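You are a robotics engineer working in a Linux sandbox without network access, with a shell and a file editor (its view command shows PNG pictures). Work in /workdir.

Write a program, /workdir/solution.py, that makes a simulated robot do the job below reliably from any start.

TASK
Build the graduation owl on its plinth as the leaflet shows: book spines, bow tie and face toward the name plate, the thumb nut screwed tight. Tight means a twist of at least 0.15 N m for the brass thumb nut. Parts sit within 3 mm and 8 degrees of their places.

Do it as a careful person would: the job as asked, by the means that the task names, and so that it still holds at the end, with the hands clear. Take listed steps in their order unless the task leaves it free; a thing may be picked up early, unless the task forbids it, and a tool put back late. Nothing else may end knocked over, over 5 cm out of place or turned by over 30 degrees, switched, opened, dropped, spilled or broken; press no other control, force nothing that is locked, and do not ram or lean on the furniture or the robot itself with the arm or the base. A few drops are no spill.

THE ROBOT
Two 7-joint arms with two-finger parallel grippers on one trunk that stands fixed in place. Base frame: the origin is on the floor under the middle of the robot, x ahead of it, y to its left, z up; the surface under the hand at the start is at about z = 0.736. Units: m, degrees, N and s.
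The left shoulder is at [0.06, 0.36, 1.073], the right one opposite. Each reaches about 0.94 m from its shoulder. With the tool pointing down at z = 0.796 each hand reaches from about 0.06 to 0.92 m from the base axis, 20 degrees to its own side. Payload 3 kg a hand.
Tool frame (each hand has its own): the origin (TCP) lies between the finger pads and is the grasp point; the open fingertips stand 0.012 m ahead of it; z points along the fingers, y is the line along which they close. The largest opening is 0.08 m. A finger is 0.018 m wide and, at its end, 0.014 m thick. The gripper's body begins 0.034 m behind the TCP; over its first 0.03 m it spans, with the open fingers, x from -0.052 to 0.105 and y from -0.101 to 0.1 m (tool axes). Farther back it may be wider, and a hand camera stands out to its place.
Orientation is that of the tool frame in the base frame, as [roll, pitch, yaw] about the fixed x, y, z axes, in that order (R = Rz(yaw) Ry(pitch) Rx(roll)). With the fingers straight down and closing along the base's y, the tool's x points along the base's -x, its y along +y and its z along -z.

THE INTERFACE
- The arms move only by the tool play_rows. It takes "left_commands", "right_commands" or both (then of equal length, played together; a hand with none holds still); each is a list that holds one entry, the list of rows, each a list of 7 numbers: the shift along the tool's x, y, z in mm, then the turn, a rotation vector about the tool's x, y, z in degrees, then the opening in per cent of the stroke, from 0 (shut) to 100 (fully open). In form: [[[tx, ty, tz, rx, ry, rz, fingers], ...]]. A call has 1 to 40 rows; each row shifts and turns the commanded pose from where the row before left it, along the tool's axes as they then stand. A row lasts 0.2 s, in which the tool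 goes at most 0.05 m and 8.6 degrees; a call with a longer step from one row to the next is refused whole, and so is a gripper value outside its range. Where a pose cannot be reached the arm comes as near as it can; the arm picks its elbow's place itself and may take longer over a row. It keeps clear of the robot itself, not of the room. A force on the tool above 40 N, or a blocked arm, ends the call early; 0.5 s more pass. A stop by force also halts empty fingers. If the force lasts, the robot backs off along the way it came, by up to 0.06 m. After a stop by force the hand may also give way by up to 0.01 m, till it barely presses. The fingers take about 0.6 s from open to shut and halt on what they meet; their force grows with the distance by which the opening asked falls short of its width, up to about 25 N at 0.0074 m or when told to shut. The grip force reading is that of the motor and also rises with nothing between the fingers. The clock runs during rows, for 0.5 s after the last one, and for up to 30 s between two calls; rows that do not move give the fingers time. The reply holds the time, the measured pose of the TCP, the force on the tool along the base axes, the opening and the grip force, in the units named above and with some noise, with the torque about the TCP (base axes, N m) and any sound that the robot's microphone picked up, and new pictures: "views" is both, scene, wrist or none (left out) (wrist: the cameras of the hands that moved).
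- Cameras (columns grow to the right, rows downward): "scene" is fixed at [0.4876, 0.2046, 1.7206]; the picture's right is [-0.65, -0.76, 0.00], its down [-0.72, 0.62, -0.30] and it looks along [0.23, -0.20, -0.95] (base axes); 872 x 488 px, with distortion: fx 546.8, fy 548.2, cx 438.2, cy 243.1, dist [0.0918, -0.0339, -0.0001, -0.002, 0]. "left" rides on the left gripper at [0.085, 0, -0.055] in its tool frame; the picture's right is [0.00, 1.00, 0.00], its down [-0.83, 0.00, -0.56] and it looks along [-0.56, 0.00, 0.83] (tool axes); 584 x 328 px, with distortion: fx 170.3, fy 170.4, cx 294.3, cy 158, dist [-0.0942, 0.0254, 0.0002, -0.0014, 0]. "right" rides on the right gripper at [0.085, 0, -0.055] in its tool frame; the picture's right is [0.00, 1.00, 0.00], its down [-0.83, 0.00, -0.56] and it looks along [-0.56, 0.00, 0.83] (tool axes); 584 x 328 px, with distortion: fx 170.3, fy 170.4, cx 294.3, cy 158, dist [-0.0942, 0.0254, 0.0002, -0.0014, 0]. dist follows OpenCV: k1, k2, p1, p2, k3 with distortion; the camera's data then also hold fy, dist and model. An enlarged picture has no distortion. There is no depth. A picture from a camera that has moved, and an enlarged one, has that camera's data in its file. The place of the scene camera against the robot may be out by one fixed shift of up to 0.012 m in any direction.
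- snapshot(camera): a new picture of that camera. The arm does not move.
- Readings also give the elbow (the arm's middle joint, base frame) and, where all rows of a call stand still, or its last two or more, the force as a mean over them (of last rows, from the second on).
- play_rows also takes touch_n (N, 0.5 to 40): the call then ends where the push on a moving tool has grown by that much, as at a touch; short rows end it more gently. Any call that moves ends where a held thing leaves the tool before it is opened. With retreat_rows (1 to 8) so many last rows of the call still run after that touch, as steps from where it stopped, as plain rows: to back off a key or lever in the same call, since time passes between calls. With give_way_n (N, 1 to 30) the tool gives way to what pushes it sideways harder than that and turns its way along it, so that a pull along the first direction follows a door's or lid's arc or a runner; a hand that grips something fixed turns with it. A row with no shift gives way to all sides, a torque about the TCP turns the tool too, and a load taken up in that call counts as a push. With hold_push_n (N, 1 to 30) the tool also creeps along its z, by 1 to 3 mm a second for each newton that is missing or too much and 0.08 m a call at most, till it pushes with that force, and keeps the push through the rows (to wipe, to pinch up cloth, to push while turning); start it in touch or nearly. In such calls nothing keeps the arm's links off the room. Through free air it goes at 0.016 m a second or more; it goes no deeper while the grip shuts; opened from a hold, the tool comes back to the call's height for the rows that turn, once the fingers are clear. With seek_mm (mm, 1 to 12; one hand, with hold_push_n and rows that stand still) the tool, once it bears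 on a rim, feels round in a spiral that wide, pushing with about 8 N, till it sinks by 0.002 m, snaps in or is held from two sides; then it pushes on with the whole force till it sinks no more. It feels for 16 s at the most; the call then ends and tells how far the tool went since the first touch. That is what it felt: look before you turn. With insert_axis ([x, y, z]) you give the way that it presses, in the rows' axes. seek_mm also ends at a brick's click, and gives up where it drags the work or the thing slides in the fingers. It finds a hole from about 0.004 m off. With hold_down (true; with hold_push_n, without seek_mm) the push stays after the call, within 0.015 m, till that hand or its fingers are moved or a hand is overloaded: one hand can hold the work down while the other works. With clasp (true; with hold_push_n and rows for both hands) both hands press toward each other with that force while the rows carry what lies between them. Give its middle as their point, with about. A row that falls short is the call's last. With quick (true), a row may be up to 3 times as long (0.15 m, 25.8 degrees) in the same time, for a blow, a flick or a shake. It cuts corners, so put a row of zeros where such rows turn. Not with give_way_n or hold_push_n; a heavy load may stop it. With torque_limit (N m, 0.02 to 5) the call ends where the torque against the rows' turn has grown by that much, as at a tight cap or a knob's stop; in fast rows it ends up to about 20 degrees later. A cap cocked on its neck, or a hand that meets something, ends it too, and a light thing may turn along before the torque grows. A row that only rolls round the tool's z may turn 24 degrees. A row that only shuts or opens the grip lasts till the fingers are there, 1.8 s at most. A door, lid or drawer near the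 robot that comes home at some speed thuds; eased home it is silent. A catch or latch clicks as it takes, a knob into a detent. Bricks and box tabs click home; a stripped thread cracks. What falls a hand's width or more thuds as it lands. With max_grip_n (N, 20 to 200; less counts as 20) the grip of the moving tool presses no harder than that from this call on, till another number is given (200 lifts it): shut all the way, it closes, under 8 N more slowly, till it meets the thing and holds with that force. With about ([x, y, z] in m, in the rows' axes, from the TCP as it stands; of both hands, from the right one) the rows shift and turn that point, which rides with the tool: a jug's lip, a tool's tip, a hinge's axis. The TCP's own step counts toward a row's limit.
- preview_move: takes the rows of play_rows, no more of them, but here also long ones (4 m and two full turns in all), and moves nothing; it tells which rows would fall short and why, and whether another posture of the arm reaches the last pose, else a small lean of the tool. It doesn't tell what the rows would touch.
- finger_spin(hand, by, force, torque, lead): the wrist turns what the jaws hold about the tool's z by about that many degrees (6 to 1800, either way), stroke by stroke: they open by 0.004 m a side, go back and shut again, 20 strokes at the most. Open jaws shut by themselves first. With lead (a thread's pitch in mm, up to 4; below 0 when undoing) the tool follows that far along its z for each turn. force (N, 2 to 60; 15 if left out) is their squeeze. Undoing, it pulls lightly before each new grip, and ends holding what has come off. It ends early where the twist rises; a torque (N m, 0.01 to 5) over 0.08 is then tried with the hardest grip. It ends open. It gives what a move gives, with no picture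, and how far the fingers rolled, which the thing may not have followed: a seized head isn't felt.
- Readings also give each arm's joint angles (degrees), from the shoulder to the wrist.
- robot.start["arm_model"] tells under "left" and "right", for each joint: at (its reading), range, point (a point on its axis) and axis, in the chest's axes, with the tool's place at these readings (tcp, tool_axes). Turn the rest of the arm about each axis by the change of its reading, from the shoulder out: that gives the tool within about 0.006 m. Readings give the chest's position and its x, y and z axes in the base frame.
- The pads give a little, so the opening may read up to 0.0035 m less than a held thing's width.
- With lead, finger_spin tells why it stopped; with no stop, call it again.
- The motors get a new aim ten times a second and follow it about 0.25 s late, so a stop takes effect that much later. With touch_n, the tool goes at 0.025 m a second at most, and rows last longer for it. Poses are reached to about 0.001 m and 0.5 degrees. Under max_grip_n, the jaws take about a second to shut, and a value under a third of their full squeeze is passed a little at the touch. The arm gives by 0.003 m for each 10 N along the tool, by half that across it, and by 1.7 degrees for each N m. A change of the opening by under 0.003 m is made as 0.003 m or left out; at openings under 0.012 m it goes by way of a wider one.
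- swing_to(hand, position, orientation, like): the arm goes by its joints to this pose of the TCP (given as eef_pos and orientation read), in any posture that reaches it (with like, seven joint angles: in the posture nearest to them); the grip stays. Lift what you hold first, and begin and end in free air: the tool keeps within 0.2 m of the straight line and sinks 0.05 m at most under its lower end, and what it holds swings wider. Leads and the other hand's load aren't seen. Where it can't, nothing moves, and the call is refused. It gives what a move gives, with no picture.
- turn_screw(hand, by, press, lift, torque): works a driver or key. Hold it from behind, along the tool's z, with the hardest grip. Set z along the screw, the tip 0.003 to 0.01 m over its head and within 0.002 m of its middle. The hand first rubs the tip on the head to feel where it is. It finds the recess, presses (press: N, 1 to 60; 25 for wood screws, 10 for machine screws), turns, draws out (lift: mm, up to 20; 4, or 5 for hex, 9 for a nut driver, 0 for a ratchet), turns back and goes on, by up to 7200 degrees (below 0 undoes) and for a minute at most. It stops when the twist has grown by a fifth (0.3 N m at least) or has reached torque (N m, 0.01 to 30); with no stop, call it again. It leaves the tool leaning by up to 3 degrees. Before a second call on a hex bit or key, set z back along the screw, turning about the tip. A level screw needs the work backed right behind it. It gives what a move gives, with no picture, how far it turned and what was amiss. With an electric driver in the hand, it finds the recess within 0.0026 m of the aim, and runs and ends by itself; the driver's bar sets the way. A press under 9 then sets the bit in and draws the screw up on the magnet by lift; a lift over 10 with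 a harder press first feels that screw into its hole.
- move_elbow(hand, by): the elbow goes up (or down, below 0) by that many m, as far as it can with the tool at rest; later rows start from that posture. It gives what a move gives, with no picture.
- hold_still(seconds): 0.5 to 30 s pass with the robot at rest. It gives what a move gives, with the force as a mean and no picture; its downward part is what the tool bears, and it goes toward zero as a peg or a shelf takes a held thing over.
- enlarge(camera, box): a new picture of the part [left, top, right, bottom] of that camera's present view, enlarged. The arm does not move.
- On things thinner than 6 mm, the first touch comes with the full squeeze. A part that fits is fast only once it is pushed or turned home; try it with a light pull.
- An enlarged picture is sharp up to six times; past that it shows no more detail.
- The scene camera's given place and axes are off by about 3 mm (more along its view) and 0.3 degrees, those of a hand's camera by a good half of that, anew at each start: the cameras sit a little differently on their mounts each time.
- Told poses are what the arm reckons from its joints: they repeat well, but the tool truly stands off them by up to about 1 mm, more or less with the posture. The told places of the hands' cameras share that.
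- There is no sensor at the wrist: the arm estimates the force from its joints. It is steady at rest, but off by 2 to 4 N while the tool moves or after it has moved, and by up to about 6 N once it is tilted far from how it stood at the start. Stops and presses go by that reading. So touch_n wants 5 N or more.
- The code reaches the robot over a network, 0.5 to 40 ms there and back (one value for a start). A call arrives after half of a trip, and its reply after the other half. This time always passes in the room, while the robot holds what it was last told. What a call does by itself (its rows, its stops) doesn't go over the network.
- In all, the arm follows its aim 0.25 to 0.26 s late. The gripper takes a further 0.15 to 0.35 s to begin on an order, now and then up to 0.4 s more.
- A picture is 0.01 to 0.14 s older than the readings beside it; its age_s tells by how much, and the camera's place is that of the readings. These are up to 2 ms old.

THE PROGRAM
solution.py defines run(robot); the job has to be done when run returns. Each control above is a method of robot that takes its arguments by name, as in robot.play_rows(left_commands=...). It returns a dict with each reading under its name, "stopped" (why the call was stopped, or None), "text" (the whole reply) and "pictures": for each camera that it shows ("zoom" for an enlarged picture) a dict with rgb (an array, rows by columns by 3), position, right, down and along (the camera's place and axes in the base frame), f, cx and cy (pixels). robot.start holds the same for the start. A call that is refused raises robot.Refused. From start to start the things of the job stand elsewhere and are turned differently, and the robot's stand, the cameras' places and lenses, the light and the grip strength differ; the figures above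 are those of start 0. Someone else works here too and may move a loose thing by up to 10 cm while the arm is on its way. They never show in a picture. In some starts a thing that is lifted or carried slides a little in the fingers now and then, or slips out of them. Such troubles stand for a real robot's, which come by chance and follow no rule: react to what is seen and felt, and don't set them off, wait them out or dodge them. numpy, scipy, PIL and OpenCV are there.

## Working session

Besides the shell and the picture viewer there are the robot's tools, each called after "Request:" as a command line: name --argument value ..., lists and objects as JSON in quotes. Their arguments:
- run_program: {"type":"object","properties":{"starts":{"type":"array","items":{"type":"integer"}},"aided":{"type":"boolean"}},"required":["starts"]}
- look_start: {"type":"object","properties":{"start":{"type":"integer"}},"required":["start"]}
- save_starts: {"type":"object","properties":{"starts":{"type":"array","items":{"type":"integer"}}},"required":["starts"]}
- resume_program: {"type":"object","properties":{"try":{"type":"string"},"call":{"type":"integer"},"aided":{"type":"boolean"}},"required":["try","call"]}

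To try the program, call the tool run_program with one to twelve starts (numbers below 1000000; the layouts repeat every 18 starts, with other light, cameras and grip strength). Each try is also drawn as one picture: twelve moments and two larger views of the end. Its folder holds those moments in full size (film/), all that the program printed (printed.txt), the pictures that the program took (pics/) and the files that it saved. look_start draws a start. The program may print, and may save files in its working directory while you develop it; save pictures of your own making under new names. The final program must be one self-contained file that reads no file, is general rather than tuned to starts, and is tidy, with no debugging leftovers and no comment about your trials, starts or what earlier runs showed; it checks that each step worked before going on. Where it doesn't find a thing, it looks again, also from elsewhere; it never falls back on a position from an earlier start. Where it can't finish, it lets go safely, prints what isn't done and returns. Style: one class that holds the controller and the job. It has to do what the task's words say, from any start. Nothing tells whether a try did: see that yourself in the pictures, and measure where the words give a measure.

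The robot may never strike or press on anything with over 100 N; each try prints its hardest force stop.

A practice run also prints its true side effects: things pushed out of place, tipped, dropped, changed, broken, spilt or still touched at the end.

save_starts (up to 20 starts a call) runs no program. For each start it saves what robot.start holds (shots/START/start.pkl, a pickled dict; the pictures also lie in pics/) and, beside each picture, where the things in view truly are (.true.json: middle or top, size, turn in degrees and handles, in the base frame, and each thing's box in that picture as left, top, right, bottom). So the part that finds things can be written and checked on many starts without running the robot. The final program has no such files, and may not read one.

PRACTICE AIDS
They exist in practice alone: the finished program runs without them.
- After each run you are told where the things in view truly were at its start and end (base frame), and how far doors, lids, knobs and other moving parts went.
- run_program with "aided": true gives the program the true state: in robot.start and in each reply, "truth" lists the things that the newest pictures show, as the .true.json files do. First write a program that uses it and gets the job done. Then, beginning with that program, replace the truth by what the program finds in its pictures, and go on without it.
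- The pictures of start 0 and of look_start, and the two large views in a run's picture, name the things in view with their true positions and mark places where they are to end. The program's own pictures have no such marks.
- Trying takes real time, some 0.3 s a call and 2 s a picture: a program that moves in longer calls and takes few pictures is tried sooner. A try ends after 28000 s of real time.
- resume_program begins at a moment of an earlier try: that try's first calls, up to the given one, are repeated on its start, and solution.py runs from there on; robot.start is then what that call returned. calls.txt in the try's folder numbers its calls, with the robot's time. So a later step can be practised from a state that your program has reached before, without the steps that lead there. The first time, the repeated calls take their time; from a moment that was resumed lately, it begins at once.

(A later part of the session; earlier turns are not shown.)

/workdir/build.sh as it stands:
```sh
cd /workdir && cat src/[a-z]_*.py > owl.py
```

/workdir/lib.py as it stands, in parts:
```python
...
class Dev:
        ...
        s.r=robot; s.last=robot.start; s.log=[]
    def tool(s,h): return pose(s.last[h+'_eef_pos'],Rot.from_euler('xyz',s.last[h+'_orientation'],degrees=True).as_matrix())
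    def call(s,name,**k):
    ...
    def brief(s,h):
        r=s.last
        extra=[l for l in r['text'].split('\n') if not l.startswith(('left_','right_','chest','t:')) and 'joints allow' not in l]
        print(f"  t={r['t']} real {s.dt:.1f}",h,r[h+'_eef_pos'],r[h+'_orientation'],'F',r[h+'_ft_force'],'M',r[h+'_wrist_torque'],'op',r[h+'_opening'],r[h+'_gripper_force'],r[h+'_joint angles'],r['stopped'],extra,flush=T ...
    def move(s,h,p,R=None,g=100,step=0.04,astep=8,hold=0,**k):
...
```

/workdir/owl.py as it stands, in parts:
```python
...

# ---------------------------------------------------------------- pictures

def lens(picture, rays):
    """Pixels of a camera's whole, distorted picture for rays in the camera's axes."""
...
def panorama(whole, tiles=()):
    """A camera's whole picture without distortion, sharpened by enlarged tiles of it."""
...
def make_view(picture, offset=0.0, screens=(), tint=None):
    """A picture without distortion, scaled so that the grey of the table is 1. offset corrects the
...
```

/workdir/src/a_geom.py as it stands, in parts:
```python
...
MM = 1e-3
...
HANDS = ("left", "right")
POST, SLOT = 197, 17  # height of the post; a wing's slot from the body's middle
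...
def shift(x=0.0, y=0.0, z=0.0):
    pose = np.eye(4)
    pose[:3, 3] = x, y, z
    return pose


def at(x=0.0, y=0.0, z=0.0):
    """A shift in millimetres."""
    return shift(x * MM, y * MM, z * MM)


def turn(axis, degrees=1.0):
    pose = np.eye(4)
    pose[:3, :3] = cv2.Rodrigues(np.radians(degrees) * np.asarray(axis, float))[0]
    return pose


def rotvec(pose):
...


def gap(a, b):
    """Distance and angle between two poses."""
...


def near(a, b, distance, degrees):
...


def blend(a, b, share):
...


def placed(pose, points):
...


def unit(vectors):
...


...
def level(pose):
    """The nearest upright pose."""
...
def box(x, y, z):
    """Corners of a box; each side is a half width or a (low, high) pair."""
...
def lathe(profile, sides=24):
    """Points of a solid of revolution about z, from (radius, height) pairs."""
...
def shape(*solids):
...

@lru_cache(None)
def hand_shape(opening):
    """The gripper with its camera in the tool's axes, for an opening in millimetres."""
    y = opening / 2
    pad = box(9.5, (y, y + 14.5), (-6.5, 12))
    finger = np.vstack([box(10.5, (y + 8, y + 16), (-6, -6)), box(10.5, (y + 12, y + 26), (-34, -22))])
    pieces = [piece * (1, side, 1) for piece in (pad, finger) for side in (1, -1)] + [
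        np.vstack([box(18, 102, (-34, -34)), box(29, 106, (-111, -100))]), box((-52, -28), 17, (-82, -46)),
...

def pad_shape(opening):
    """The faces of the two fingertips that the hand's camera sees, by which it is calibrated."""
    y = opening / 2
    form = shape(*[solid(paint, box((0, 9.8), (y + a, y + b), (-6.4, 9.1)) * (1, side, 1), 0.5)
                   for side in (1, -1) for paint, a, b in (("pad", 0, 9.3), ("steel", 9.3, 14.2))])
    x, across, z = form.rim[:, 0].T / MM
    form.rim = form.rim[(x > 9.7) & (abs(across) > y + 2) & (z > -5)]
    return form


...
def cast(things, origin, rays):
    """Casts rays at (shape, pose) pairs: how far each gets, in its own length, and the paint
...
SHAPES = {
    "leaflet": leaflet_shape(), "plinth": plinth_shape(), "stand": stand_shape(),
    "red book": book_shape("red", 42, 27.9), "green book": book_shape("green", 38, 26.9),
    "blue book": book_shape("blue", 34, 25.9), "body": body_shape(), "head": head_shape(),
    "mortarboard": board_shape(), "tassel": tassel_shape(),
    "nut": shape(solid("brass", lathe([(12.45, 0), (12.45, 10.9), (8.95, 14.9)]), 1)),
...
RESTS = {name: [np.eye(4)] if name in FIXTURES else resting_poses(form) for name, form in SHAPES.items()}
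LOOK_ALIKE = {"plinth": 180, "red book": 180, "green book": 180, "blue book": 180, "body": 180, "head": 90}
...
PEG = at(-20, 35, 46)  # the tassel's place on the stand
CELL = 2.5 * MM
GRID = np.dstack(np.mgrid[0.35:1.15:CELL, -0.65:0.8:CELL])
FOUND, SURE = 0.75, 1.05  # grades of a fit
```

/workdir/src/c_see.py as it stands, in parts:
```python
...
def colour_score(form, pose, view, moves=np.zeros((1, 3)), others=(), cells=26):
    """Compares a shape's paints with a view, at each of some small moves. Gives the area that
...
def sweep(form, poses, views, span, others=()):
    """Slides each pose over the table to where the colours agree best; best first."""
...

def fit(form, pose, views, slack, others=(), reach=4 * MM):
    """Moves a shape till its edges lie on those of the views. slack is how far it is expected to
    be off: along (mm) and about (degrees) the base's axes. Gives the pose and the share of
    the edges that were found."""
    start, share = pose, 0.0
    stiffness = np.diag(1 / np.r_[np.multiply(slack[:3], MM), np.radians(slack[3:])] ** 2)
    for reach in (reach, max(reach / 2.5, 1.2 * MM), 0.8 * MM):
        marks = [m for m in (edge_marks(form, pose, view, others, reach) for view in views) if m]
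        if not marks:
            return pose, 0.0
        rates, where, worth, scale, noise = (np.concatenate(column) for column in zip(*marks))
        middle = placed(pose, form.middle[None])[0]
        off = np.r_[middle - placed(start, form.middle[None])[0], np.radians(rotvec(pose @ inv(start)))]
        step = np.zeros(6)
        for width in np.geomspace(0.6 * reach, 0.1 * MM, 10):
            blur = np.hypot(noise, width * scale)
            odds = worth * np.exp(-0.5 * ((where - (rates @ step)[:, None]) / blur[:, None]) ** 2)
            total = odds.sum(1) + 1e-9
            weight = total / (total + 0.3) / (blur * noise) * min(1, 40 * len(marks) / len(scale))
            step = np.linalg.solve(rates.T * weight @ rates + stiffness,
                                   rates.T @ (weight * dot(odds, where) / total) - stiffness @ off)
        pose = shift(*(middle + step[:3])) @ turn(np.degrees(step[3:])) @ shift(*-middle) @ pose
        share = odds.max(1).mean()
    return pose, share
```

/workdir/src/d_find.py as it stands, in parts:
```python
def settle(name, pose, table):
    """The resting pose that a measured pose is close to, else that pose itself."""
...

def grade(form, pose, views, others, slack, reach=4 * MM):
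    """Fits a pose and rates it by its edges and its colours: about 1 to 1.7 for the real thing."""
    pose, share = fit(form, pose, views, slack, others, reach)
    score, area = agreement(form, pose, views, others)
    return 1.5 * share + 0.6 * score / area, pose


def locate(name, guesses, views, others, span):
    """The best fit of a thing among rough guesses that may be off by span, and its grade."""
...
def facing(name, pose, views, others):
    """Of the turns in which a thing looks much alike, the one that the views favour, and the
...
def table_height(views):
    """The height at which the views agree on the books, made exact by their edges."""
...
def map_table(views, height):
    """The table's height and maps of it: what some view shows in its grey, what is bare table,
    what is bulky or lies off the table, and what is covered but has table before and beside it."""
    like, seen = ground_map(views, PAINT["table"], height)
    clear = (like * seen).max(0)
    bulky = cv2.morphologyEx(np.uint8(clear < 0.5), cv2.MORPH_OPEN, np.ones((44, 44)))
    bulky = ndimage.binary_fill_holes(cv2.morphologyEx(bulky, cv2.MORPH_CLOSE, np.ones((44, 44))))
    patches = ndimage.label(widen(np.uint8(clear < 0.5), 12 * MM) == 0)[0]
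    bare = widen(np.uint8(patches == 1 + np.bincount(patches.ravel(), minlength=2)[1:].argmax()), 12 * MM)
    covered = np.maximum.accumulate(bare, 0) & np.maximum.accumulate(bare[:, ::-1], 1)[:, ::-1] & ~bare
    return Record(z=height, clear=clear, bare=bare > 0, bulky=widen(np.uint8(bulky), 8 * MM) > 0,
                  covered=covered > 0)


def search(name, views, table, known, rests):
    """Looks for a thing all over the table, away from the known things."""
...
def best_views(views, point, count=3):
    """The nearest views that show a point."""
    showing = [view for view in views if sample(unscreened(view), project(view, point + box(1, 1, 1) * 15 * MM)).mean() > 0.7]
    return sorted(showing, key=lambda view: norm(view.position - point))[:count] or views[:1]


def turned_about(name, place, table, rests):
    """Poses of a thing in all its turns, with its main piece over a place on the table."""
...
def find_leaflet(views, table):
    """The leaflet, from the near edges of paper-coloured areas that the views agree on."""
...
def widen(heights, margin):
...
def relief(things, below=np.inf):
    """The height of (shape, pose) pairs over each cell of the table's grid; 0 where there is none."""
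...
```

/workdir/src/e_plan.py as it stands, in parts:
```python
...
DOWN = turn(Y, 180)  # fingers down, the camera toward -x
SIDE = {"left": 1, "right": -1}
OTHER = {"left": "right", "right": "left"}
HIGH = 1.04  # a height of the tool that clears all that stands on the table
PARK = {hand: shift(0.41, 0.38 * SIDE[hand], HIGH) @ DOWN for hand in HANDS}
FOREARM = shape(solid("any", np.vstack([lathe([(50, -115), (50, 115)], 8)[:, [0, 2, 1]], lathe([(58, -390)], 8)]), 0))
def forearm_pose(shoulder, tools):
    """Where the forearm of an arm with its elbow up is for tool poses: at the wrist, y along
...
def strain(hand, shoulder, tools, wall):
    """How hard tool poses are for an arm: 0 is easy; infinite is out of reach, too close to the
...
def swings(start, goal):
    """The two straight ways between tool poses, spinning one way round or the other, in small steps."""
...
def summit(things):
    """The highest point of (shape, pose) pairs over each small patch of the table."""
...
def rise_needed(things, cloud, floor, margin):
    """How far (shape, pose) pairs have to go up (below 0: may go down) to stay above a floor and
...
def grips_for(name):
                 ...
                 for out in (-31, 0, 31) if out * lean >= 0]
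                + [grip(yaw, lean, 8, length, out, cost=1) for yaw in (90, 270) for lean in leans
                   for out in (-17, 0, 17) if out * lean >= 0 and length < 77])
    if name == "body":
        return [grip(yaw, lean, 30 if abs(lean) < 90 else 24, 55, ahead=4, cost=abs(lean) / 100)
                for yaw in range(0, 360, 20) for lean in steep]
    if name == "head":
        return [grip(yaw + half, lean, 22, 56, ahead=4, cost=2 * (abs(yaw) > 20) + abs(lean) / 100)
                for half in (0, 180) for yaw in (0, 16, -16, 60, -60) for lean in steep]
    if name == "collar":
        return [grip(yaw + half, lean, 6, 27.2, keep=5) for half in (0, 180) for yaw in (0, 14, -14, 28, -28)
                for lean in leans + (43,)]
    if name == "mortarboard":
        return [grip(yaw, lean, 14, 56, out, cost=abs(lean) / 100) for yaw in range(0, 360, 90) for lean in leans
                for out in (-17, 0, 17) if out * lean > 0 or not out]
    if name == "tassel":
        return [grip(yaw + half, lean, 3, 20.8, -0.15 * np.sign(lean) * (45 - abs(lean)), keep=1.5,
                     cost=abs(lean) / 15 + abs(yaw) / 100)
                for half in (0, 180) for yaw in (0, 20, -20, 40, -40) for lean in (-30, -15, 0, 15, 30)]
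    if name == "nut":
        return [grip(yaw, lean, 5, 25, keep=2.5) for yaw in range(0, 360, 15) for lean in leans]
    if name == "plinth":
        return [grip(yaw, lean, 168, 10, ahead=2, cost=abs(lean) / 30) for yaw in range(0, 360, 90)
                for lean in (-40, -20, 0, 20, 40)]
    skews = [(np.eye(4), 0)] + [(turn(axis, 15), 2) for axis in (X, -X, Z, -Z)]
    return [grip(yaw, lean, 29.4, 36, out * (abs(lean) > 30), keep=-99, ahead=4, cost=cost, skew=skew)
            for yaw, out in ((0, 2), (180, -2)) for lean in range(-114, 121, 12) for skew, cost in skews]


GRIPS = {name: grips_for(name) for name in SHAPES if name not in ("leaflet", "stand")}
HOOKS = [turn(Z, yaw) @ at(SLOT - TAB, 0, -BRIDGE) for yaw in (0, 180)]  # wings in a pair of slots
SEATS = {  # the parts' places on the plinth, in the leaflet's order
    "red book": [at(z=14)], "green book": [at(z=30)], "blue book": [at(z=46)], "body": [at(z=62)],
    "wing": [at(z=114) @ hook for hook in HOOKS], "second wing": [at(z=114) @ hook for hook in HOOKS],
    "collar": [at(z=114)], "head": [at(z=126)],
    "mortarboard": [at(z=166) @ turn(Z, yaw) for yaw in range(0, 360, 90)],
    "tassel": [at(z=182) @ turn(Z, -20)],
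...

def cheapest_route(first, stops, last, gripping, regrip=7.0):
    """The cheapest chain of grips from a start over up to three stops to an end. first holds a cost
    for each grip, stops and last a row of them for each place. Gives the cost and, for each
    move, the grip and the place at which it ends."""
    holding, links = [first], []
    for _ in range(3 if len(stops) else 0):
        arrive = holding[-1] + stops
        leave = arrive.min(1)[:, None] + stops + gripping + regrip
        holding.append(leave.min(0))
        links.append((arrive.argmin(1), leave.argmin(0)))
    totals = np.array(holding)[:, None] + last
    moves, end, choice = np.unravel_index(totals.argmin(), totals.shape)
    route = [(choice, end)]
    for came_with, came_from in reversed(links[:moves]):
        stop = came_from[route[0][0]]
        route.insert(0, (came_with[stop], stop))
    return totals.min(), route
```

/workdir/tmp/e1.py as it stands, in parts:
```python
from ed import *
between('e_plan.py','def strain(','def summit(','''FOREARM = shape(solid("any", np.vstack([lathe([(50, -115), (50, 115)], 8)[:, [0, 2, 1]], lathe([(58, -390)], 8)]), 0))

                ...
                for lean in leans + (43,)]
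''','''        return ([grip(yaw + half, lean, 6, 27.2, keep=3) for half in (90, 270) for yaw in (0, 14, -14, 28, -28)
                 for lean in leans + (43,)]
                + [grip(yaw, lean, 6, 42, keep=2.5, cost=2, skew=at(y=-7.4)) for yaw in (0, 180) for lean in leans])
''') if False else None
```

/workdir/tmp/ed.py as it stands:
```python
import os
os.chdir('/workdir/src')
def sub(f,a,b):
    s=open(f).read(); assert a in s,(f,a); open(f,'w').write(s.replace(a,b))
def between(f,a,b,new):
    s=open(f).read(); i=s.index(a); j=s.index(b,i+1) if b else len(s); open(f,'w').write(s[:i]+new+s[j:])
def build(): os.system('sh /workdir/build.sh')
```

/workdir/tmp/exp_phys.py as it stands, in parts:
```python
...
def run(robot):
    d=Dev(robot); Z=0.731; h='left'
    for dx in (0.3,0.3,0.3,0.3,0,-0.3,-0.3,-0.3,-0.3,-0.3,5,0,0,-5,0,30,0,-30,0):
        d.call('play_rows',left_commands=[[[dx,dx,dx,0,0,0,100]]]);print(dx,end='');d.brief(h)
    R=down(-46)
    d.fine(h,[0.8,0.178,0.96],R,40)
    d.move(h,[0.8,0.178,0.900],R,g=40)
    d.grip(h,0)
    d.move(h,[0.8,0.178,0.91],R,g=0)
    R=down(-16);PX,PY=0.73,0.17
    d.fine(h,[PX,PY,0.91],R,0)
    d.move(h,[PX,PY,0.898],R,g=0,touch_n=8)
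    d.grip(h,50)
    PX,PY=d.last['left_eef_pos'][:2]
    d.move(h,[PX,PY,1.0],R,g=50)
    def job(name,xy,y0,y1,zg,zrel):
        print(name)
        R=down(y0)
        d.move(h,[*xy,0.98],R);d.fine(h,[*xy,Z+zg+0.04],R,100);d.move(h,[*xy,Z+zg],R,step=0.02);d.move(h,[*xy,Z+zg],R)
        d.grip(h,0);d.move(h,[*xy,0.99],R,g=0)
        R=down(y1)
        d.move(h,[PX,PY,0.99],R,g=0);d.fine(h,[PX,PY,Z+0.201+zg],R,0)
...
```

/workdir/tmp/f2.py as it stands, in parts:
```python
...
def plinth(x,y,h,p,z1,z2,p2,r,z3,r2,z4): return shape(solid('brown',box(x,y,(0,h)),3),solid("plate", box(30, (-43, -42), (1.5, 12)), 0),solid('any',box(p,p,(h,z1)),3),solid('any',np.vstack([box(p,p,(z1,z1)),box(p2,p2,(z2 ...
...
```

```bash
cd /workdir && cat > tmp/e2.py <<'EOF'
from ed import *
sub('e_plan.py','''        return [grip(yaw + half, lean, 6, 27.2, keep=5) for half in (0, 180) for yaw in (0, 14, -14, 28, -28)
                for lean in leans + (43,)]
''','''        return ([grip(yaw + half, lean, 6, 27.2, keep=3) for half in (90, 270) for yaw in (0, 14, -14, 28, -28)
                 for lean in leans + (43,)]
                + [grip(yaw, lean, 6, 42, keep=2.5, cost=3, skew=at(y=-7.4)) for yaw in (0, 180) for lean in leans])
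''')
sub('e_plan.py',"for half in (0, 180) for yaw in (0, 16, -16, 60, -60)","for half in (90, 270) for yaw in (0, 16, -16, 60, -60)")
sub('e_plan.py','''    skews = [(np.eye(4), 0)] + [(turn(axis, 15), 2) for axis in (X, -X, Z, -Z)]
''','''    skews = [(np.eye(4), 0)] + [(turn(axis, 15), 3) for axis in (X, -X, Z, -Z)]
''')
sub('c_see.py','''def fit(form, pose, views, slack, others=(), reach=4 * MM):
    """Moves a shape till its edges lie on those of the views. slack is how far it is expected to
    be off: along (mm) and about (degrees) the base's axes. Gives the pose and the share of
    the edges that were found."""
    start, share = pose, 0.0
    stiffness = np.diag(1 / np.r_[np.multiply(slack[:3], MM), np.radians(slack[3:])] ** 2)
''','''def fit(form, pose, views, slack, others=(), reach=4 * MM, frame=np.eye(4)):
    """Moves a shape till its edges lie on those of the views. slack is how far it is expected to
    be off: along (mm) and about (degrees) the frame's axes. Gives the pose and the share of
    the edges that were found."""
    start, share, axes = pose, 0.0, np.kron(np.eye(2), frame[:3, :3])
    stiffness = axes / np.r_[np.multiply(slack[:3], MM), np.radians(slack[3:])] ** 2 @ axes.T
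''')
sub('d_find.py','''def grade(form, pose, views, others, slack, reach=4 * MM):''','''def grade(form, pose, views, others, slack, reach=4 * MM, frame=np.eye(4)):''')
sub('d_find.py','''fit(form, pose, views, slack, others, reach)''','''fit(form, pose, views, slack, others, reach, frame)''')
sub('d_find.py','''    return Record(z=height, clear=clear, bare=bare > 0, bulky=widen(np.uint8(bulky), 8 * MM) > 0,
                  covered=covered > 0)''','''    return Record(z=height, clear=clear, bare=bare > 0, bulky=widen(np.uint8(bulky), 8 * MM) > 0,
                  covered=covered > 0, left=np.percentile(GRID[bare > 0, 1], 99.7))''')
sub('d_find.py','''    what is bulky or lies off the table, and what is covered but has table before and beside it."""''','''    what is bulky or lies off the table, and what is covered but has table before and beside it;
    also its left edge."""''')
EOF
cd tmp && python e2.py && cd .. && cat > src/f_job.py <<'EOF'


# ---------------------------------------------------------------- the job

STATIONS = [[(0.55, 0.33), (0.68, 0.2), (0.55, -0.28), (0.68, -0.08), (0.55, 0.02)],
            [(0.72, -0.24), (0.52, -0.12), (0.73, 0.07), (0.52, 0.16), (0.72, 0.34), (0.58, 0.48)]]
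STILL = [0.0] * 6
TOUCH = 9  # N


class OwlBuilder:
    """Moves the arms, keeps track of the things and builds the owl. A step that fails raises RuntimeError."""

    def __init__(self, robot):
        self.robot, self.reading = robot, robot.start
        self.arms = {hand: Record(aim=self.tool(hand), jaws=80, offset=np.zeros(3), tint=None, picture=None, mount=None,
                                  posture=robot.start[hand + "_joint angles"],
                                  shoulder=np.add(robot.start["chest position"], robot.start["arm_model"][hand]["point"][1]))
                     for hand in HANDS}
        self.known = {}  # poses of the things
        self.built = {}  # poses of the mounted parts on the plinth
        self.held = None
        self.table = None
        self.clutter = np.zeros((0, 3))
        self.seats = dict(SEATS)

    # ------------------------------------------------------------ moving

    def tool(self, hand):
        pose = shift(*self.reading[hand + "_eef_pos"])
        pose[:3, :3] = Rotation.from_euler("xyz", self.reading[hand + "_orientation"], degrees=True).as_matrix()
        return pose

    def opening(self, hand):
        return self.reading[hand + "_opening"] / MM

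    def effort(self, hand, tools):
        return strain(hand, self.arms[hand].shoulder, tools, max(self.table.left if self.table else 0, 0.33) + 0.22)

    def follow(self, hand, path, pace=45, **options):
        """Moves a hand along poses, by at most pace millimetres a row. Tells whether it got there."""
        arm = self.arms[hand]
        poses = [blend(arm.aim, self.tool(hand), 0.5) if len(path) else arm.aim]
        for goal in path:
            start, (way, angle) = poses[-1], gap(poses[-1], goal)
            count = int(max(way / (pace * MM), angle / 8.4)) + 1
            poses += [blend(start, goal, (k + 1) / count) for k in range(count)]
        steps = [inv(a) @ b for a, b in zip(poses, poses[1:])]
        rows = [[*step[:3, 3] / MM, *rotvec(step)] for step in steps] + [STILL] * 2
        rows = [[float(value) for value in (*row, arm.jaws / 0.8)] for row in rows]
        for first in range(0, len(rows), 40):
            self.reading = self.robot.play_rows(**{hand + "_commands": [rows[first:first + 40]]}, **options)
            if self.reading["stopped"]:
                break
        arrived = not self.reading["stopped"] and near(self.tool(hand), poses[-1], 4 * MM, 3)
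        arm.aim = poses[-1] if arrived else self.tool(hand)
        if self.held:
            self.known[self.held.name] = self.tool(self.held.hand) @ self.held.pose
        return arrived

    def reach(self, hand, path, **options):
        if not self.follow(hand, path, **options):
            raise RuntimeError(f"the {hand} hand did not get there ({self.reading['stopped'] or 'out of reach'})")

    def set_jaws(self, hand, opening):
        self.arms[hand].jaws = min(opening, 80)
        for _ in range(3):
            before = self.opening(hand)
            self.follow(hand, [])
            if min(abs(self.opening(hand) - other) for other in (before, self.arms[hand].jaws)) < 1.5:
                return

    def arm_at(self, hand, tool, opening):
        return [(hand_shape(min(round(opening), 80)), tool), (FOREARM, forearm_pose(self.arms[hand].shoulder, tool))]

    def headroom(self, hand, tools, margin=12 * MM):
        """For each tool pose, the lowest height over it at which the arm and its load are clear."""
        if not self.table:
            return np.full(len(tools), HIGH)
        cloud, load = self.cloud(self.held and self.held.name), [self.held] * bool(self.held)
        opening = max(self.opening(hand), self.arms[hand].jaws)
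        return np.array([tool[2, 3] + max(0, rise_needed(
            self.arm_at(hand, tool, opening) + [(SHAPES[held.name], tool @ held.pose) for held in load],
            cloud, self.table.z, margin)) for tool in tools])

    def travel(self, hand, goal):
        """Takes a hand to a pose over all that is in the way; the other hand makes room."""
        if goal is not PARK[hand]:
            self.park(OTHER[hand])
        start = self.tool(hand)
        ways = list(swings(start, goal))
        for x, y in ((0.6, 0.15), (0.55, 0.3), (0.66, 0.25)):
            for way in ways[:2]:
                via = shift(*((x, y * SIDE[hand], HIGH - 0.05) - way[len(way) // 2, :3, 3])) @ way[len(way) // 2]
                ways.append(np.vstack([next(swings(start, via)), next(swings(via, goal))[1:]]))
        for way in sorted(ways, key=len):
            if np.isfinite(self.effort(hand, way[2:-2])).all():
                floor = ndimage.maximum_filter1d(self.headroom(hand, way), 5)
                way[:, 2, 3] = np.minimum(np.maximum.accumulate(floor), np.maximum.accumulate(floor[::-1])[::-1])
                if np.isfinite(self.effort(hand, way[2:-2])).all():
                    return self.reach(hand, [way[0], *way[::2], way[-1], goal])
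        raise RuntimeError(f"the {hand} hand has no free way")

    def park(self, hand):
        if not near(self.tool(hand), PARK[hand], 0.02, 10):
            self.travel(hand, PARK[hand])

    # ------------------------------------------------------------ looking

    def things(self, *but):
        return [(SHAPES[name], pose) for name, pose in self.known.items() if name not in but]

    def cloud(self, *but):
        return np.vstack([summit(self.things(*but)), self.clutter])

    def view(self, hand, picture):
        arm, tool = self.arms[hand], self.tool(hand)
        screens = [(fingers_shape(round(self.opening(hand))), tool)]
        return make_view(picture, tool[:3, :3] @ arm.offset, screens, arm.tint)

    def overview(self, hand, sharp=True):
        """All that a hand's camera sees."""
        tiles = [self.robot.enlarge(camera=hand, box=[x, y, x + 220, y + 124])["pictures"]["zoom"]
                 for y in (0, 112) for x in (0, 182, 364) if sharp]
        return self.view(hand, panorama(self.robot.snapshot(camera=hand)["pictures"][hand], tiles))

    def pixels(self, hand, tool, points):
        """Where points lie in the whole picture of a hand's camera, for a pose of its tool."""
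        arm = self.arms[hand]
        rays = placed(inv(tool @ shift(*arm.offset) @ arm.mount), points)
        rays[:, 2] = np.maximum(rays[:, 2], 0.4 * norm(rays, axis=1))
        return lens(arm.picture, rays)

    def zoom(self, hand, points):
        """An enlarged view of the surroundings of some points."""
        size = np.array(self.arms[hand].picture["rgb"].shape[1::-1])
        pixels = np.clip(self.pixels(hand, self.tool(hand), points), 0, size)
        extent = size * np.clip(((np.ptp(pixels, axis=0) * 1.1 + 16) / size).max(), 0.17, 1)
        corner = np.clip((pixels.min(0) + pixels.max(0) - extent) / 2, 0, size - extent)
        frame = [int(value) for value in (*corner, *(corner + extent))]
        return self.view(hand, self.robot.enlarge(camera=hand, box=frame)["pictures"]["zoom"])

    def close_up(self, hand, name):
        return self.zoom(hand, placed(self.known[name], SHAPES[name].corners))

    def calibrate(self, hand):
        """Learns how a camera sits on its hand from where it sees the fingertips."""
        arm = self.arms[hand]
        self.set_jaws(hand, 24)
        arm.picture, tool = self.robot.snapshot(camera=hand)["pictures"][hand], self.tool(hand)
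        camera = np.eye(4)
        camera[:3] = np.transpose([arm.picture[key] for key in ("right", "down", "along", "position")])
        arm.mount, arm.tint = inv(tool) @ camera, make_view(panorama(arm.picture)).tint
        pads = pad_shape(self.opening(hand))
        view = self.zoom(hand, placed(tool, pads.corners))
        view.screens = []
        seen, share = max((fit(pads, tool @ at(0, y, z), [view], (3, 3, 3, 0.01, 0.01, 0.01), reach=3 * MM)
                           for y in (-2, 0, 2) for z in (-2, 0, 2)), key=lambda pair: pair[1])
        if share > 0.2:
            arm.offset = -(inv(tool) @ seen)[:3, 3]
        self.set_jaws(hand, 80)

    def note(self, name, pose):
        """Keeps a measured pose; the mounted parts go with the plinth."""
        self.known[name] = pose
        if name in self.built:
            self.built[name] = inv(self.known["plinth"]) @ pose
        self.known.update({part: self.known["plinth"] @ seat for part, seat in self.built.items()})

    def survey(self):
        """Looks over the table till all things are found, from more places if need be."""
        views = []
        for stations in STATIONS:
            for x, y in stations:
                hand = self.held.hand if self.held else "left" if y > 0.05 else "right"
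                if np.isfinite(self.effort(hand, shift(x, y, HIGH) @ DOWN)):
                    self.arms[hand].jaws = 0 if self.held else 80
                    self.travel(hand, shift(x, y, HIGH) @ DOWN)
                    if self.arms[hand].picture is None:
                        self.calibrate(hand)
                    views.append(self.overview(hand))
                    views[-1].screens += [(SHAPES[self.held.name], self.known[self.held.name])] if self.held else []
            height = self.table.z if self.table else table_height(views)
            if height is not None:
                self.table = map_table(views, height)
                doubtful = self.identify(views)
                self.note_clutter()
                for name in doubtful:
                    if self.examine(name) < FOUND:
                        del self.known[name]
                if all(name in self.known for name in ("plinth", *SEATS)):
                    return
        if "plinth" not in self.known:
            raise RuntimeError("the plinth is not to be seen")

    def identify(self, views):
        """Finds the things in views of the table. Gives those that want a closer look."""
        earlier, doubtful = self.known, []
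        self.known = {name: earlier[name] for name in earlier if name == "leaflet" or self.held and name == self.held.name}
        for name in [name for name in earlier if name not in self.known and name not in self.built]:
            others = [(SHAPES[other], pose) for other, pose in earlier.items() if other != name]
            quality, pose = grade(SHAPES[name], earlier[name], best_views(views, earlier[name][:3, 3]), others,
                                  (3, 3, 1, 1, 1, 5))
            if quality > FOUND:
                self.known[name] = pose
        for name in SHAPES:
            if name not in self.known and name not in self.built:
                quality, pose = self.find(name, views)
                if quality > (FOUND - 0.25):
                    self.known[name] = settle(name, pose, self.table.z)
                    unclear = name in LOOK_ALIKE and facing(name, pose, views, self.things(name))[1] < 200
                    doubtful += [name] * bool(name != "leaflet" and (quality < 0.95 or unclear or name == "plinth"))
            if name == "plinth" and name in self.known:
                self.note(name, self.known[name])
        return doubtful

    def find(self, name, views):
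        """The best candidate for a thing and its grade."""
        if name == "leaflet":
            return find_leaflet(views, self.table.z)
        found = [(-1, None)]
        if name == "tassel" and "stand" in self.known:
            guesses = [self.known["stand"] @ PEG @ turn(Z, yaw) for yaw in range(0, 360, 10)]
            found.append(locate(name, guesses, views, self.things(), 3 * MM))
        for rests, handicap in ((RESTS[name][:1], 0), (RESTS[name][1:], 0.1)):
            if rests and max(quality for quality, _ in found) < FOUND + 0.05:
                quality, pose = search(name, views, self.table, self.known, rests)
                found.append((quality - handicap, pose))
        return max(found, key=lambda pair: pair[0])

    def note_clutter(self):
        """Takes what covers the table and is none of the known things for a low obstacle."""
        unknown = self.table.covered & (widen(relief(self.things()), 15 * MM) == 0)
        cells = GRID[ndimage.binary_opening(unknown, np.ones((9, 9)))][::3]
        self.clutter = np.c_[cells, np.full(len(cells), self.table.z + 32 * MM)]

    def hidden(self, hand, tool, points, *but):
        """The share of some points that a hand's camera would not see from a pose of its tool."""
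        arm = self.arms[hand]
        things = [(fingers_shape(round(self.opening(hand))), tool), *self.things(*but, self.held and self.held.name)]
        if self.held:
            things.append((SHAPES[self.held.name], tool @ self.held.pose))
        eye, pixels = (tool @ arm.mount)[:3, 3], self.pixels(hand, tool, points)
        outside = ((pixels < 10) | (pixels > np.array(arm.picture["rgb"].shape[1::-1]) - 10)).any(1)
        return (outside | (cast(things, eye, points - eye)[0] < 0.99)).mean()

    def look_at(self, name, bearing, dip=45):
        """A close view of a thing, as nearly as can be from a bearing in its own axes or the opposite one."""
        form, pose = SHAPES[name], self.known[name]
        points, middle = placed(pose, form.corners), placed(pose, form.middle[None])[0]
        wanted, options = (level(pose) @ turn(Z, bearing))[:3, 1], []
        for hand in [self.held.hand] if self.held else HANDS:
            arm = self.arms[hand]
            back = shift(*-placed(arm.mount, np.array([(0, -0.2, 1)]) * (0.12 + 1.3 * form.radius))[0])
            tools = np.array([shift(*middle) @ turn(Z, yaw) @ DOWN @ turn(Y, dip - 67) @ back for yaw in range(0, 360, 15)])
            tools = tools[np.isfinite(self.effort(hand, tools))]
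            for tool, height in zip(tools, self.headroom(hand, tools, 20 * MM)):
                rise = height - tool[2, 3]
                tool = shift(z=rise) @ tool
                options.append((self.effort(hand, tool) + 4 * abs(tool[:3, 1] @ wanted) + 30 * rise
                                + 10 * self.hidden(hand, tool, points, name, *self.built)
                                + 3 * gap(tool, arm.aim)[0] + gap(tool, arm.aim)[1] / 100, hand, tool))
        cost, hand, tool = min(options, key=lambda option: option[0], default=(np.inf, None, None))
        if not np.isfinite(cost):
            return []
        self.travel(hand, tool)
        return [self.close_up(hand, name)]

    def examine(self, name):
        """Measures a thing from two sides and gives its grade."""
        views = self.look_at(name, 30) + self.look_at(name, -30)
        pose = self.known[name]
        guesses = [pose @ turn(Z, yaw) for yaw in (-20, 0, 20)]
        if "wing" in name:
            guesses += turned_about(name, placed(pose, SHAPES[name].solids[0].corners).mean(0)[:2], self.table.z, RESTS[name])
        quality, pose = locate(name, guesses, views, self.things(name), 6 * MM) if views else (-1, pose)
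        if quality > FOUND and name == "plinth":
            pose = fit(SHAPES[name], pose, views, (3, 3, 4, 0.1, 0.1, 3), self.things(name))[0]
            rise, self.table.z = shift(z=pose[2, 3] - self.table.z), pose[2, 3]
            self.known = {other: rise @ place for other, place in self.known.items()}
        self.note(name, settle(name, pose, self.table.z))
        return quality

    def measure(self, name, views, slack=(4, 4, 1, 0.5, 0.5, 10), turns=(0,)):
        """Measures a thing near its known place."""
        form, others = SHAPES[name], self.things(name)
        starts = [self.known[name] @ turn(Z, yaw) for yaw in turns]
        quality, pose = max((grade(form, start, views, others, slack) for start in starts), key=lambda pair: pair[0])
        if quality < SURE:
            start = sweep(form, starts, views, 10 * MM, others)[0][1]
            quality, pose = max((quality, pose), grade(form, start, views, others, slack), key=lambda pair: pair[0])
        if quality < FOUND:
            raise RuntimeError(f"the {name} is not where it was")
        self.note(name, pose)

    def check_surroundings(self, hand, point):
        """Makes sure that the loose things round a point have not been moved."""
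        view = self.overview(hand, sharp=False)
        for name, pose in self.known.items():
            if name != "leaflet" and name not in self.built and norm(pose[:3, 3] - point) < 0.22:
                score, area = colour_score(SHAPES[name], pose, view, box(1, 1, 0)[::2] * 2 * MM, self.things(name))
                if area > SHAPES[name].radius ** 2 / 3 and score.max() < -0.35 * area:
                    raise RuntimeError(f"the {name} is not where it was")

    def check_grasp(self, view=None):
        """Measures the thing in the hand. Tells whether it has stayed put since the last look."""
        held = self.held
        if self.opening(held.hand) < 0.5 * held.width:
            raise RuntimeError(f"the {held.name} is not in the hand")
        form, tool, others = SHAPES[held.name], self.tool(held.hand), self.things(held.name)
        views = [view or self.close_up(held.hand, held.name)]

        def attempt(start, slack):
            quality, pose = grade(form, tool @ start, views, others, slack, 3 * MM, tool)
            return quality, inv(tool) @ pose

        quality, pose = attempt(held.prior, (1, 1, 1, 1.5, 3, 2))
        if quality < held.quality - 0.15 or not near(pose, held.prior, 1.5 * MM, 3):
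            sinks = [shift(*-tool[2, :3] * depth * MM) for depth in (0, 4, 8)]
            starts = [pose] + [sink @ turn(Y, angle) @ held.prior for sink in sinks for angle in (-24, -12, 0, 12, 24)]
            loose, slid = max((attempt(start, (4, 1, 4, 4, 12, 4)) for start in starts), key=lambda pair: pair[0])
            if loose > quality + 0.05:
                quality, pose, held.prior = loose, slid, slid
        if quality < FOUND - 0.15:
            raise RuntimeError(f"the {held.name} has turned in the hand")
        steady = near(pose, held.pose, 1.2 * MM, 2.5)
        held.pose, held.quality, self.known[held.name] = pose, quality, tool @ pose
        return steady

    def sight(self, over, name, marks):
        """Measures a thing from two places beside a pose of the loaded hand, with the same turn of
        the hand, and then takes the hand there. Each of the marks is a set of points to zoom in on."""
        hand, views, rays = self.held.hand, [], []
        tool, spot = over @ inv(self.held.pose), placed(self.known[name], marks[0])
        tools = np.array([shift(*move * MM) @ tool for move in lathe([(35, 15), (60, 15), (85, 25), (60, 50)], 12)])
        tools[:, 2, 3] = self.headroom(hand, tools)
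        eyes = (tools @ self.arms[hand].mount)[:, :3, 3] - spot.mean(0)
        costs = (self.effort(hand, tools) + 20 * norm(eyes, axis=1)
                 + [15 * self.hidden(hand, option, spot, name) for option in tools])
        for _ in range(2):
            best = np.argmin(costs + sum(12 * np.maximum(0.7 - norm(unit(eyes) - ray, axis=1), 0) for ray in rays))
            rays.append(unit(eyes[best]))
            self.travel(hand, tools[best])
            for mark in marks:
                views.append(self.zoom(hand, placed(self.known[name], mark)))
                views[-1].screens.append((SHAPES[self.held.name], self.known[self.held.name]))
        self.measure(name, views, (3, 3, 2, 0.2, 0.2, 4))
        self.check_grasp()
        return views

    # ------------------------------------------------------------ planning

    def elbow_room(self, hand, tool, width, cloud):
        """What it costs to have the hand at a pose among other things, and how wide it may open there."""
        for cost, extra, margin in ((0, 14, 7), (2, 11, 4), (5, 8, 1.5)):
            if rise_needed(self.arm_at(hand, tool, width + extra), cloud, self.table.z - (margin - 1) * MM, margin * MM) <= 0:
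                return cost, width + extra
        return np.inf, width + extra

    def fall(self, hand, tool, width, cloud):
        """How far above a pose the hand has to stop and let go."""
        return max(0, *(rise_needed(self.arm_at(hand, tool, opening), cloud, self.table.z, MM)
                        for opening in (width, width + 12)))

    def free_spots(self, name, count):
        """Well spread places on the bare table with room for a thing."""
        own = widen(relief([(SHAPES[name], self.known[name])]), 8 * MM) > 0
        taken = relief(self.things(name)) > 0
        room = ndimage.distance_transform_edt((self.table.bare | own & (not self.held)) & ~taken) * CELL
        merit = np.minimum(room, 0.09) - 0.25 * abs(GRID[..., 0] - 0.66) - 0.08 * abs(GRID[..., 1])
        merit[room < SHAPES[name].radius + 6 * MM] = -np.inf
        spots = []
        while len(spots) < count and np.isfinite(merit.max()):
            spots.append(GRID[np.unravel_index(merit.argmax(), merit.shape)])
            merit[norm(GRID - spots[-1], axis=-1) < 0.08] = -np.inf
        return spots

    def stops(self, name):
        """Places where a part may be put down to be gripped anew, and what each costs."""
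        if "wing" in name:
            prices = [9, 3, 2, 5, 5]
            hooks = [self.known["stand"] @ at(0, -30, 58) @ hook for hook in HOOKS if "stand" in self.known]
        else:
            prices, hooks = [0] + [3] * (8 if self.known[name][2, 2] < 0.9 else 0), []
        places = [(hook, 1) for hook in hooks] + [
            (place, price) for spot in self.free_spots(name, 5) for rest, price in zip(RESTS[name], prices)
            for place in turned_about(name, spot, self.table.z, [rest])[::2]]
        return [place for place, _ in places], [price for _, price in places]

    def plan(self, name, goals):
        """The cheapest way to bring a thing to one of some poses: its cost and its first move."""
        held, cloud = self.held, self.cloud(name)
        grips = GRIPS[name] + ([Record(pose=inv(held.pose), width=held.width, cost=0)] if held else [])
        options = [(hand, grip) for hand in HANDS for grip in grips]
        gripping = np.array([grip.cost for _, grip in options])
        outlines = [placed(grip.pose, hand_shape(min(80, round(grip.width + 8))).corners) for grip in grips]

        def rate(place, lift):
            free = np.array([(outline @ place[2, :3]).min() for outline in outlines]) + place[2, 3] > self.table.z + MM
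            tools, costs = place @ np.array([grip.pose for grip in grips])[free], np.full((2, len(grips)), np.inf)
            costs[:, free] = [self.effort(hand, np.array([tools, shift(z=lift) @ tools])).max(0) for hand in HANDS]
            return costs.ravel()

        top = self.table.z + (POST + 25) * MM
        places = [self.known[name], *goals]
        costs = np.array([rate(places[0], 0.12)] + [rate(goal, top - goal[2, 3]) for goal in goals])
        checked = set()
        if held:
            costs[0] = [0 if hand == held.hand and grip is grips[-1] else np.inf for hand, grip in options]
            gripping[len(grips) - 1::len(grips)] = np.inf
            checked.add((0, costs[0].argmin()))
        ends, direct = 1 + len(goals), True
        while True:
            cost, route = cheapest_route(costs[0] + (0 if held else gripping), costs[ends:], costs[1:ends], gripping)
            if direct and cost > 9:
                stops, prices = self.stops(name)
                costs = np.vstack([costs] + [rate(stop, 0.12) + price / 2 for stop, price in zip(stops, prices)])
                places, direct = places + stops, False
                continue
            if not np.isfinite(cost):
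                return Record(cost=cost)
            visits = [0] + [ends + stop for _, stop in route[:-1]] + [1 + route[-1][1]]
            fresh = {(place, option) for k, (option, _) in enumerate(route) for place in visits[k:k + 2]} - checked
            if not fresh:
                hand, grip = options[route[0][0]]
                return Record(cost=cost, hand=hand, grip=grip, goal=places[visits[1]], last=len(route) == 1)
            for place, option in fresh:
                hand, grip = options[option]
                tool = places[place] @ grip.pose
                if rise_needed([(hand_shape(min(80, round(grip.width + 8))), tool)],
                               placed(places[place], SHAPES[name].skin), 0, 0.5 * MM) > 0:
                    costs[place, option] = np.inf
                elif 0 < place < ends:
                    costs[place, option] += self.fall(hand, tool, grip.width, cloud) / FALLS.get(name, 3) / MM
                else:
                    costs[place, option] += self.elbow_room(hand, tool, grip.width, cloud)[0]
            checked |= fresh

    # ------------------------------------------------------------ handling

    def pick(self, name, hand, grip):
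        """Looks at a thing, grips it and lifts it."""
        planned, views = self.known[name], []
        self.arms[hand].jaws = min(80, self.elbow_room(hand, planned @ grip.pose, grip.width, self.cloud(name))[1])
        self.travel(hand, at(z=100) @ planned @ grip.pose)
        self.check_surroundings(hand, planned[:3, 3])
        slack = (4, 4, 2, 4, 4, 10) if "wing" in name or planned[2, 2] < 0.999 else (4, 4, 1, 0.5, 0.5, 10)
        views.append(self.close_up(hand, name))
        self.measure(name, views, slack, (-10, 0, 10))
        if not near(self.known[name], planned, 7 * MM, 15):
            return
        self.travel(hand, at(z=45) @ self.known[name] @ grip.pose)
        views.append(self.close_up(hand, name))
        self.measure(name, views, slack, (-6, 0, 6))
        pose = self.known[name] = settle(name, self.known[name], self.table.z)
        self.reach(hand, [at(z=30) @ pose @ grip.pose, pose @ grip.pose], touch_n=TOUCH)
        self.set_jaws(hand, 0)
        if abs(self.opening(hand) + 1 - grip.width) > 5:
            raise RuntimeError(f"the fingers did not close on the {name} as they should")
        prior = inv(self.tool(hand)) @ pose
        self.held = Record(name=name, hand=hand, width=grip.width, prior=prior, pose=prior, quality=SURE)
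        self.table.bare |= widen(relief([(SHAPES[name], pose)], self.table.z + 5 * MM), 5 * MM) > 0
        self.reach(hand, [at(z=20) @ pose @ grip.pose], pace=8)
        self.check_grasp()

    def lower(self, goal, height, touch=TOUCH):
        """Brings the held thing gently to a height in millimetres over a pose, or till it touches.
        Gives the height that it got to."""
        self.follow(self.held.hand, [at(z=height) @ goal @ inv(self.held.pose)], touch_n=touch)
        return (self.known[self.held.name][2, 3] - goal[2, 3]) / MM

    def hover(self, goal, height):
        """Holds the thing in the hand exactly over a pose."""
        self.travel(self.held.hand, at(z=height + 6) @ goal @ inv(self.held.pose))
        for _ in range(4):
            steady = self.check_grasp()
            self.reach(self.held.hand, [at(z=height) @ goal @ inv(self.held.pose)], pace=5)
            if steady:
                return
        raise RuntimeError(f"the {self.held.name} keeps sliding in the hand")

    def release(self):
        """Opens the fingers and lifts the hand off the thing."""
        held, self.held = self.held, None
        self.set_jaws(held.hand, held.width + 11)
        self.reach(held.hand, [at(z=45) @ self.tool(held.hand)], pace=15)

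    def put_down(self, goal):
        """Sets the held thing on the table."""
        name = self.held.name
        self.hover(goal, 8)
        if self.lower(goal, -0.5) > 4:
            raise RuntimeError(f"something is in the way of the {name}")
        self.release()
        self.note(name, goal)

    def insert(self, base, seat, marks, entry, depth):
        """Lowers the held part to its seat on another thing. It meets that thing at a height entry
        over the seat, and has found its way in once it is lower by depth; both in millimetres."""
        held = self.held
        for _ in range(4):
            self.sight(at(z=entry + 5) @ self.known[base] @ seat, base, marks)
            goal = self.known[base] @ seat
            self.hover(goal, entry + 4)
            stop = self.fall(held.hand, goal @ inv(held.pose), held.width, self.cloud(held.name)) / MM
            inside = max(entry - depth, stop)
            if self.lower(goal, inside) < inside + 2 and self.check_grasp():
                self.lower(goal, stop)
                self.release()
                self.known[held.name] = goal
                return
            self.reach(held.hand, [at(z=entry + 12) @ goal @ inv(held.pose)], pace=10)
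        raise RuntimeError(f"the {held.name} does not go onto the {base}")

    def mount(self, goal):
        """Puts the held part in its place on the owl and checks it there."""
        name, hand, seat = self.held.name, self.held.hand, inv(self.known["plinth"]) @ goal
        if "wing" in name:
            self.insert("body", inv(SEATS["body"][0]) @ seat, [box(26, 26, (52.5, 53)) * MM], 14, 8)
        else:
            marks = [box(6, 6, (176, POST)) * MM, box(55, 42, (0, 14)) * MM]
            self.insert("plinth", seat, marks, POST - seat[2, 3] / MM, 27)
        self.measure(name, [self.close_up(hand, name)], (1, 1, 3, 2, 2, 5))
        if not near(self.known[name], self.known["plinth"] @ seat, 3 * MM, 7):
            raise RuntimeError(f"the {name} does not sit in its place")
        self.built[name] = inv(self.known["plinth"]) @ self.known[name]

    def recover(self):
        """Gets the hands clear after a failed step."""
        for hand in HANDS:
            if self.held and self.held.hand == hand and self.opening(hand) < 0.5 * self.held.width:
                del self.known[self.held.name]
                self.held = None
            if not self.held and not self.arms[hand].jaws:
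                self.set_jaws(hand, self.opening(hand) + 10)
            if self.tool(hand)[2, 3] < HIGH - 0.06:
                self.follow(hand, [at(z=50) @ self.tool(hand)], pace=15)

    # ------------------------------------------------------------ the steps

    def add(self, name):
        """Brings a part to its place, by way of other places if it has to be gripped anew."""
        for _ in range(12):
            if name not in self.known:
                raise RuntimeError(f"the {name} is not to be seen")
            seats = [seat for seat in self.seats[name] if not any(near(seat, p, 5 * MM, 181) for p in self.built.values())]
            move = self.plan(name, [self.known["plinth"] @ seat for seat in seats])
            if not np.isfinite(move.cost):
                raise RuntimeError(f"no grip takes the {name} to its place")
            if not self.held:
                self.pick(name, move.hand, move.grip)
            elif move.last:
                return self.mount(move.goal)
            elif placed(move.goal, SHAPES[name].corners)[:, 2].min() < self.table.z + MM:
                self.put_down(move.goal)
            else:
                self.insert("stand", inv(self.known["stand"]) @ move.goal, [box(24, (-42, -18), (58.5, 59)) * MM], 14, 8)
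        raise RuntimeError(f"the {name} could not be gripped well")

    def persist(self, step, *arguments):
        """Tries a step a few times, with a new look at everything in between."""
        for attempt in range(5):
            try:
                if attempt:
                    self.recover()
                    self.survey()
                return step(*arguments)
            except (RuntimeError, self.robot.Refused) as trouble:
                print(f"Trouble: {trouble}.")
        raise RuntimeError("a step failed too often")

    def build(self):
        try:
            self.persist(self.survey)
            for name in SEATS:
                self.persist(self.add, name)
        except RuntimeError:
            print("Not done:", ", ".join(name for name in SEATS if name not in self.built))
        for hand in HANDS:
            self.park(hand)


def run(robot):
    OwlBuilder(robot).build()
EOF
cat > tmp/e3.py <<'EOF'
from ed import *
sub('a_geom.py','''def pad_shape(''','''@lru_cache(None)
def fingers_shape(opening):
    """As much of the gripper as its own camera sees."""
    return shape(*hand_shape(opening).solids[:5])


def pad_shape(''')
sub('e_plan.py','''

def cheapest_route''','''FALLS = dict.fromkeys(("wing", "second wing", "tassel", "nut"), 0.3)  # the fall in mm that costs 1, else 3


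def cheapest_route''')
build()
EOF
cd tmp && python e3.py && cd .. && python -c "import owl"
```

```text
(no output)
```

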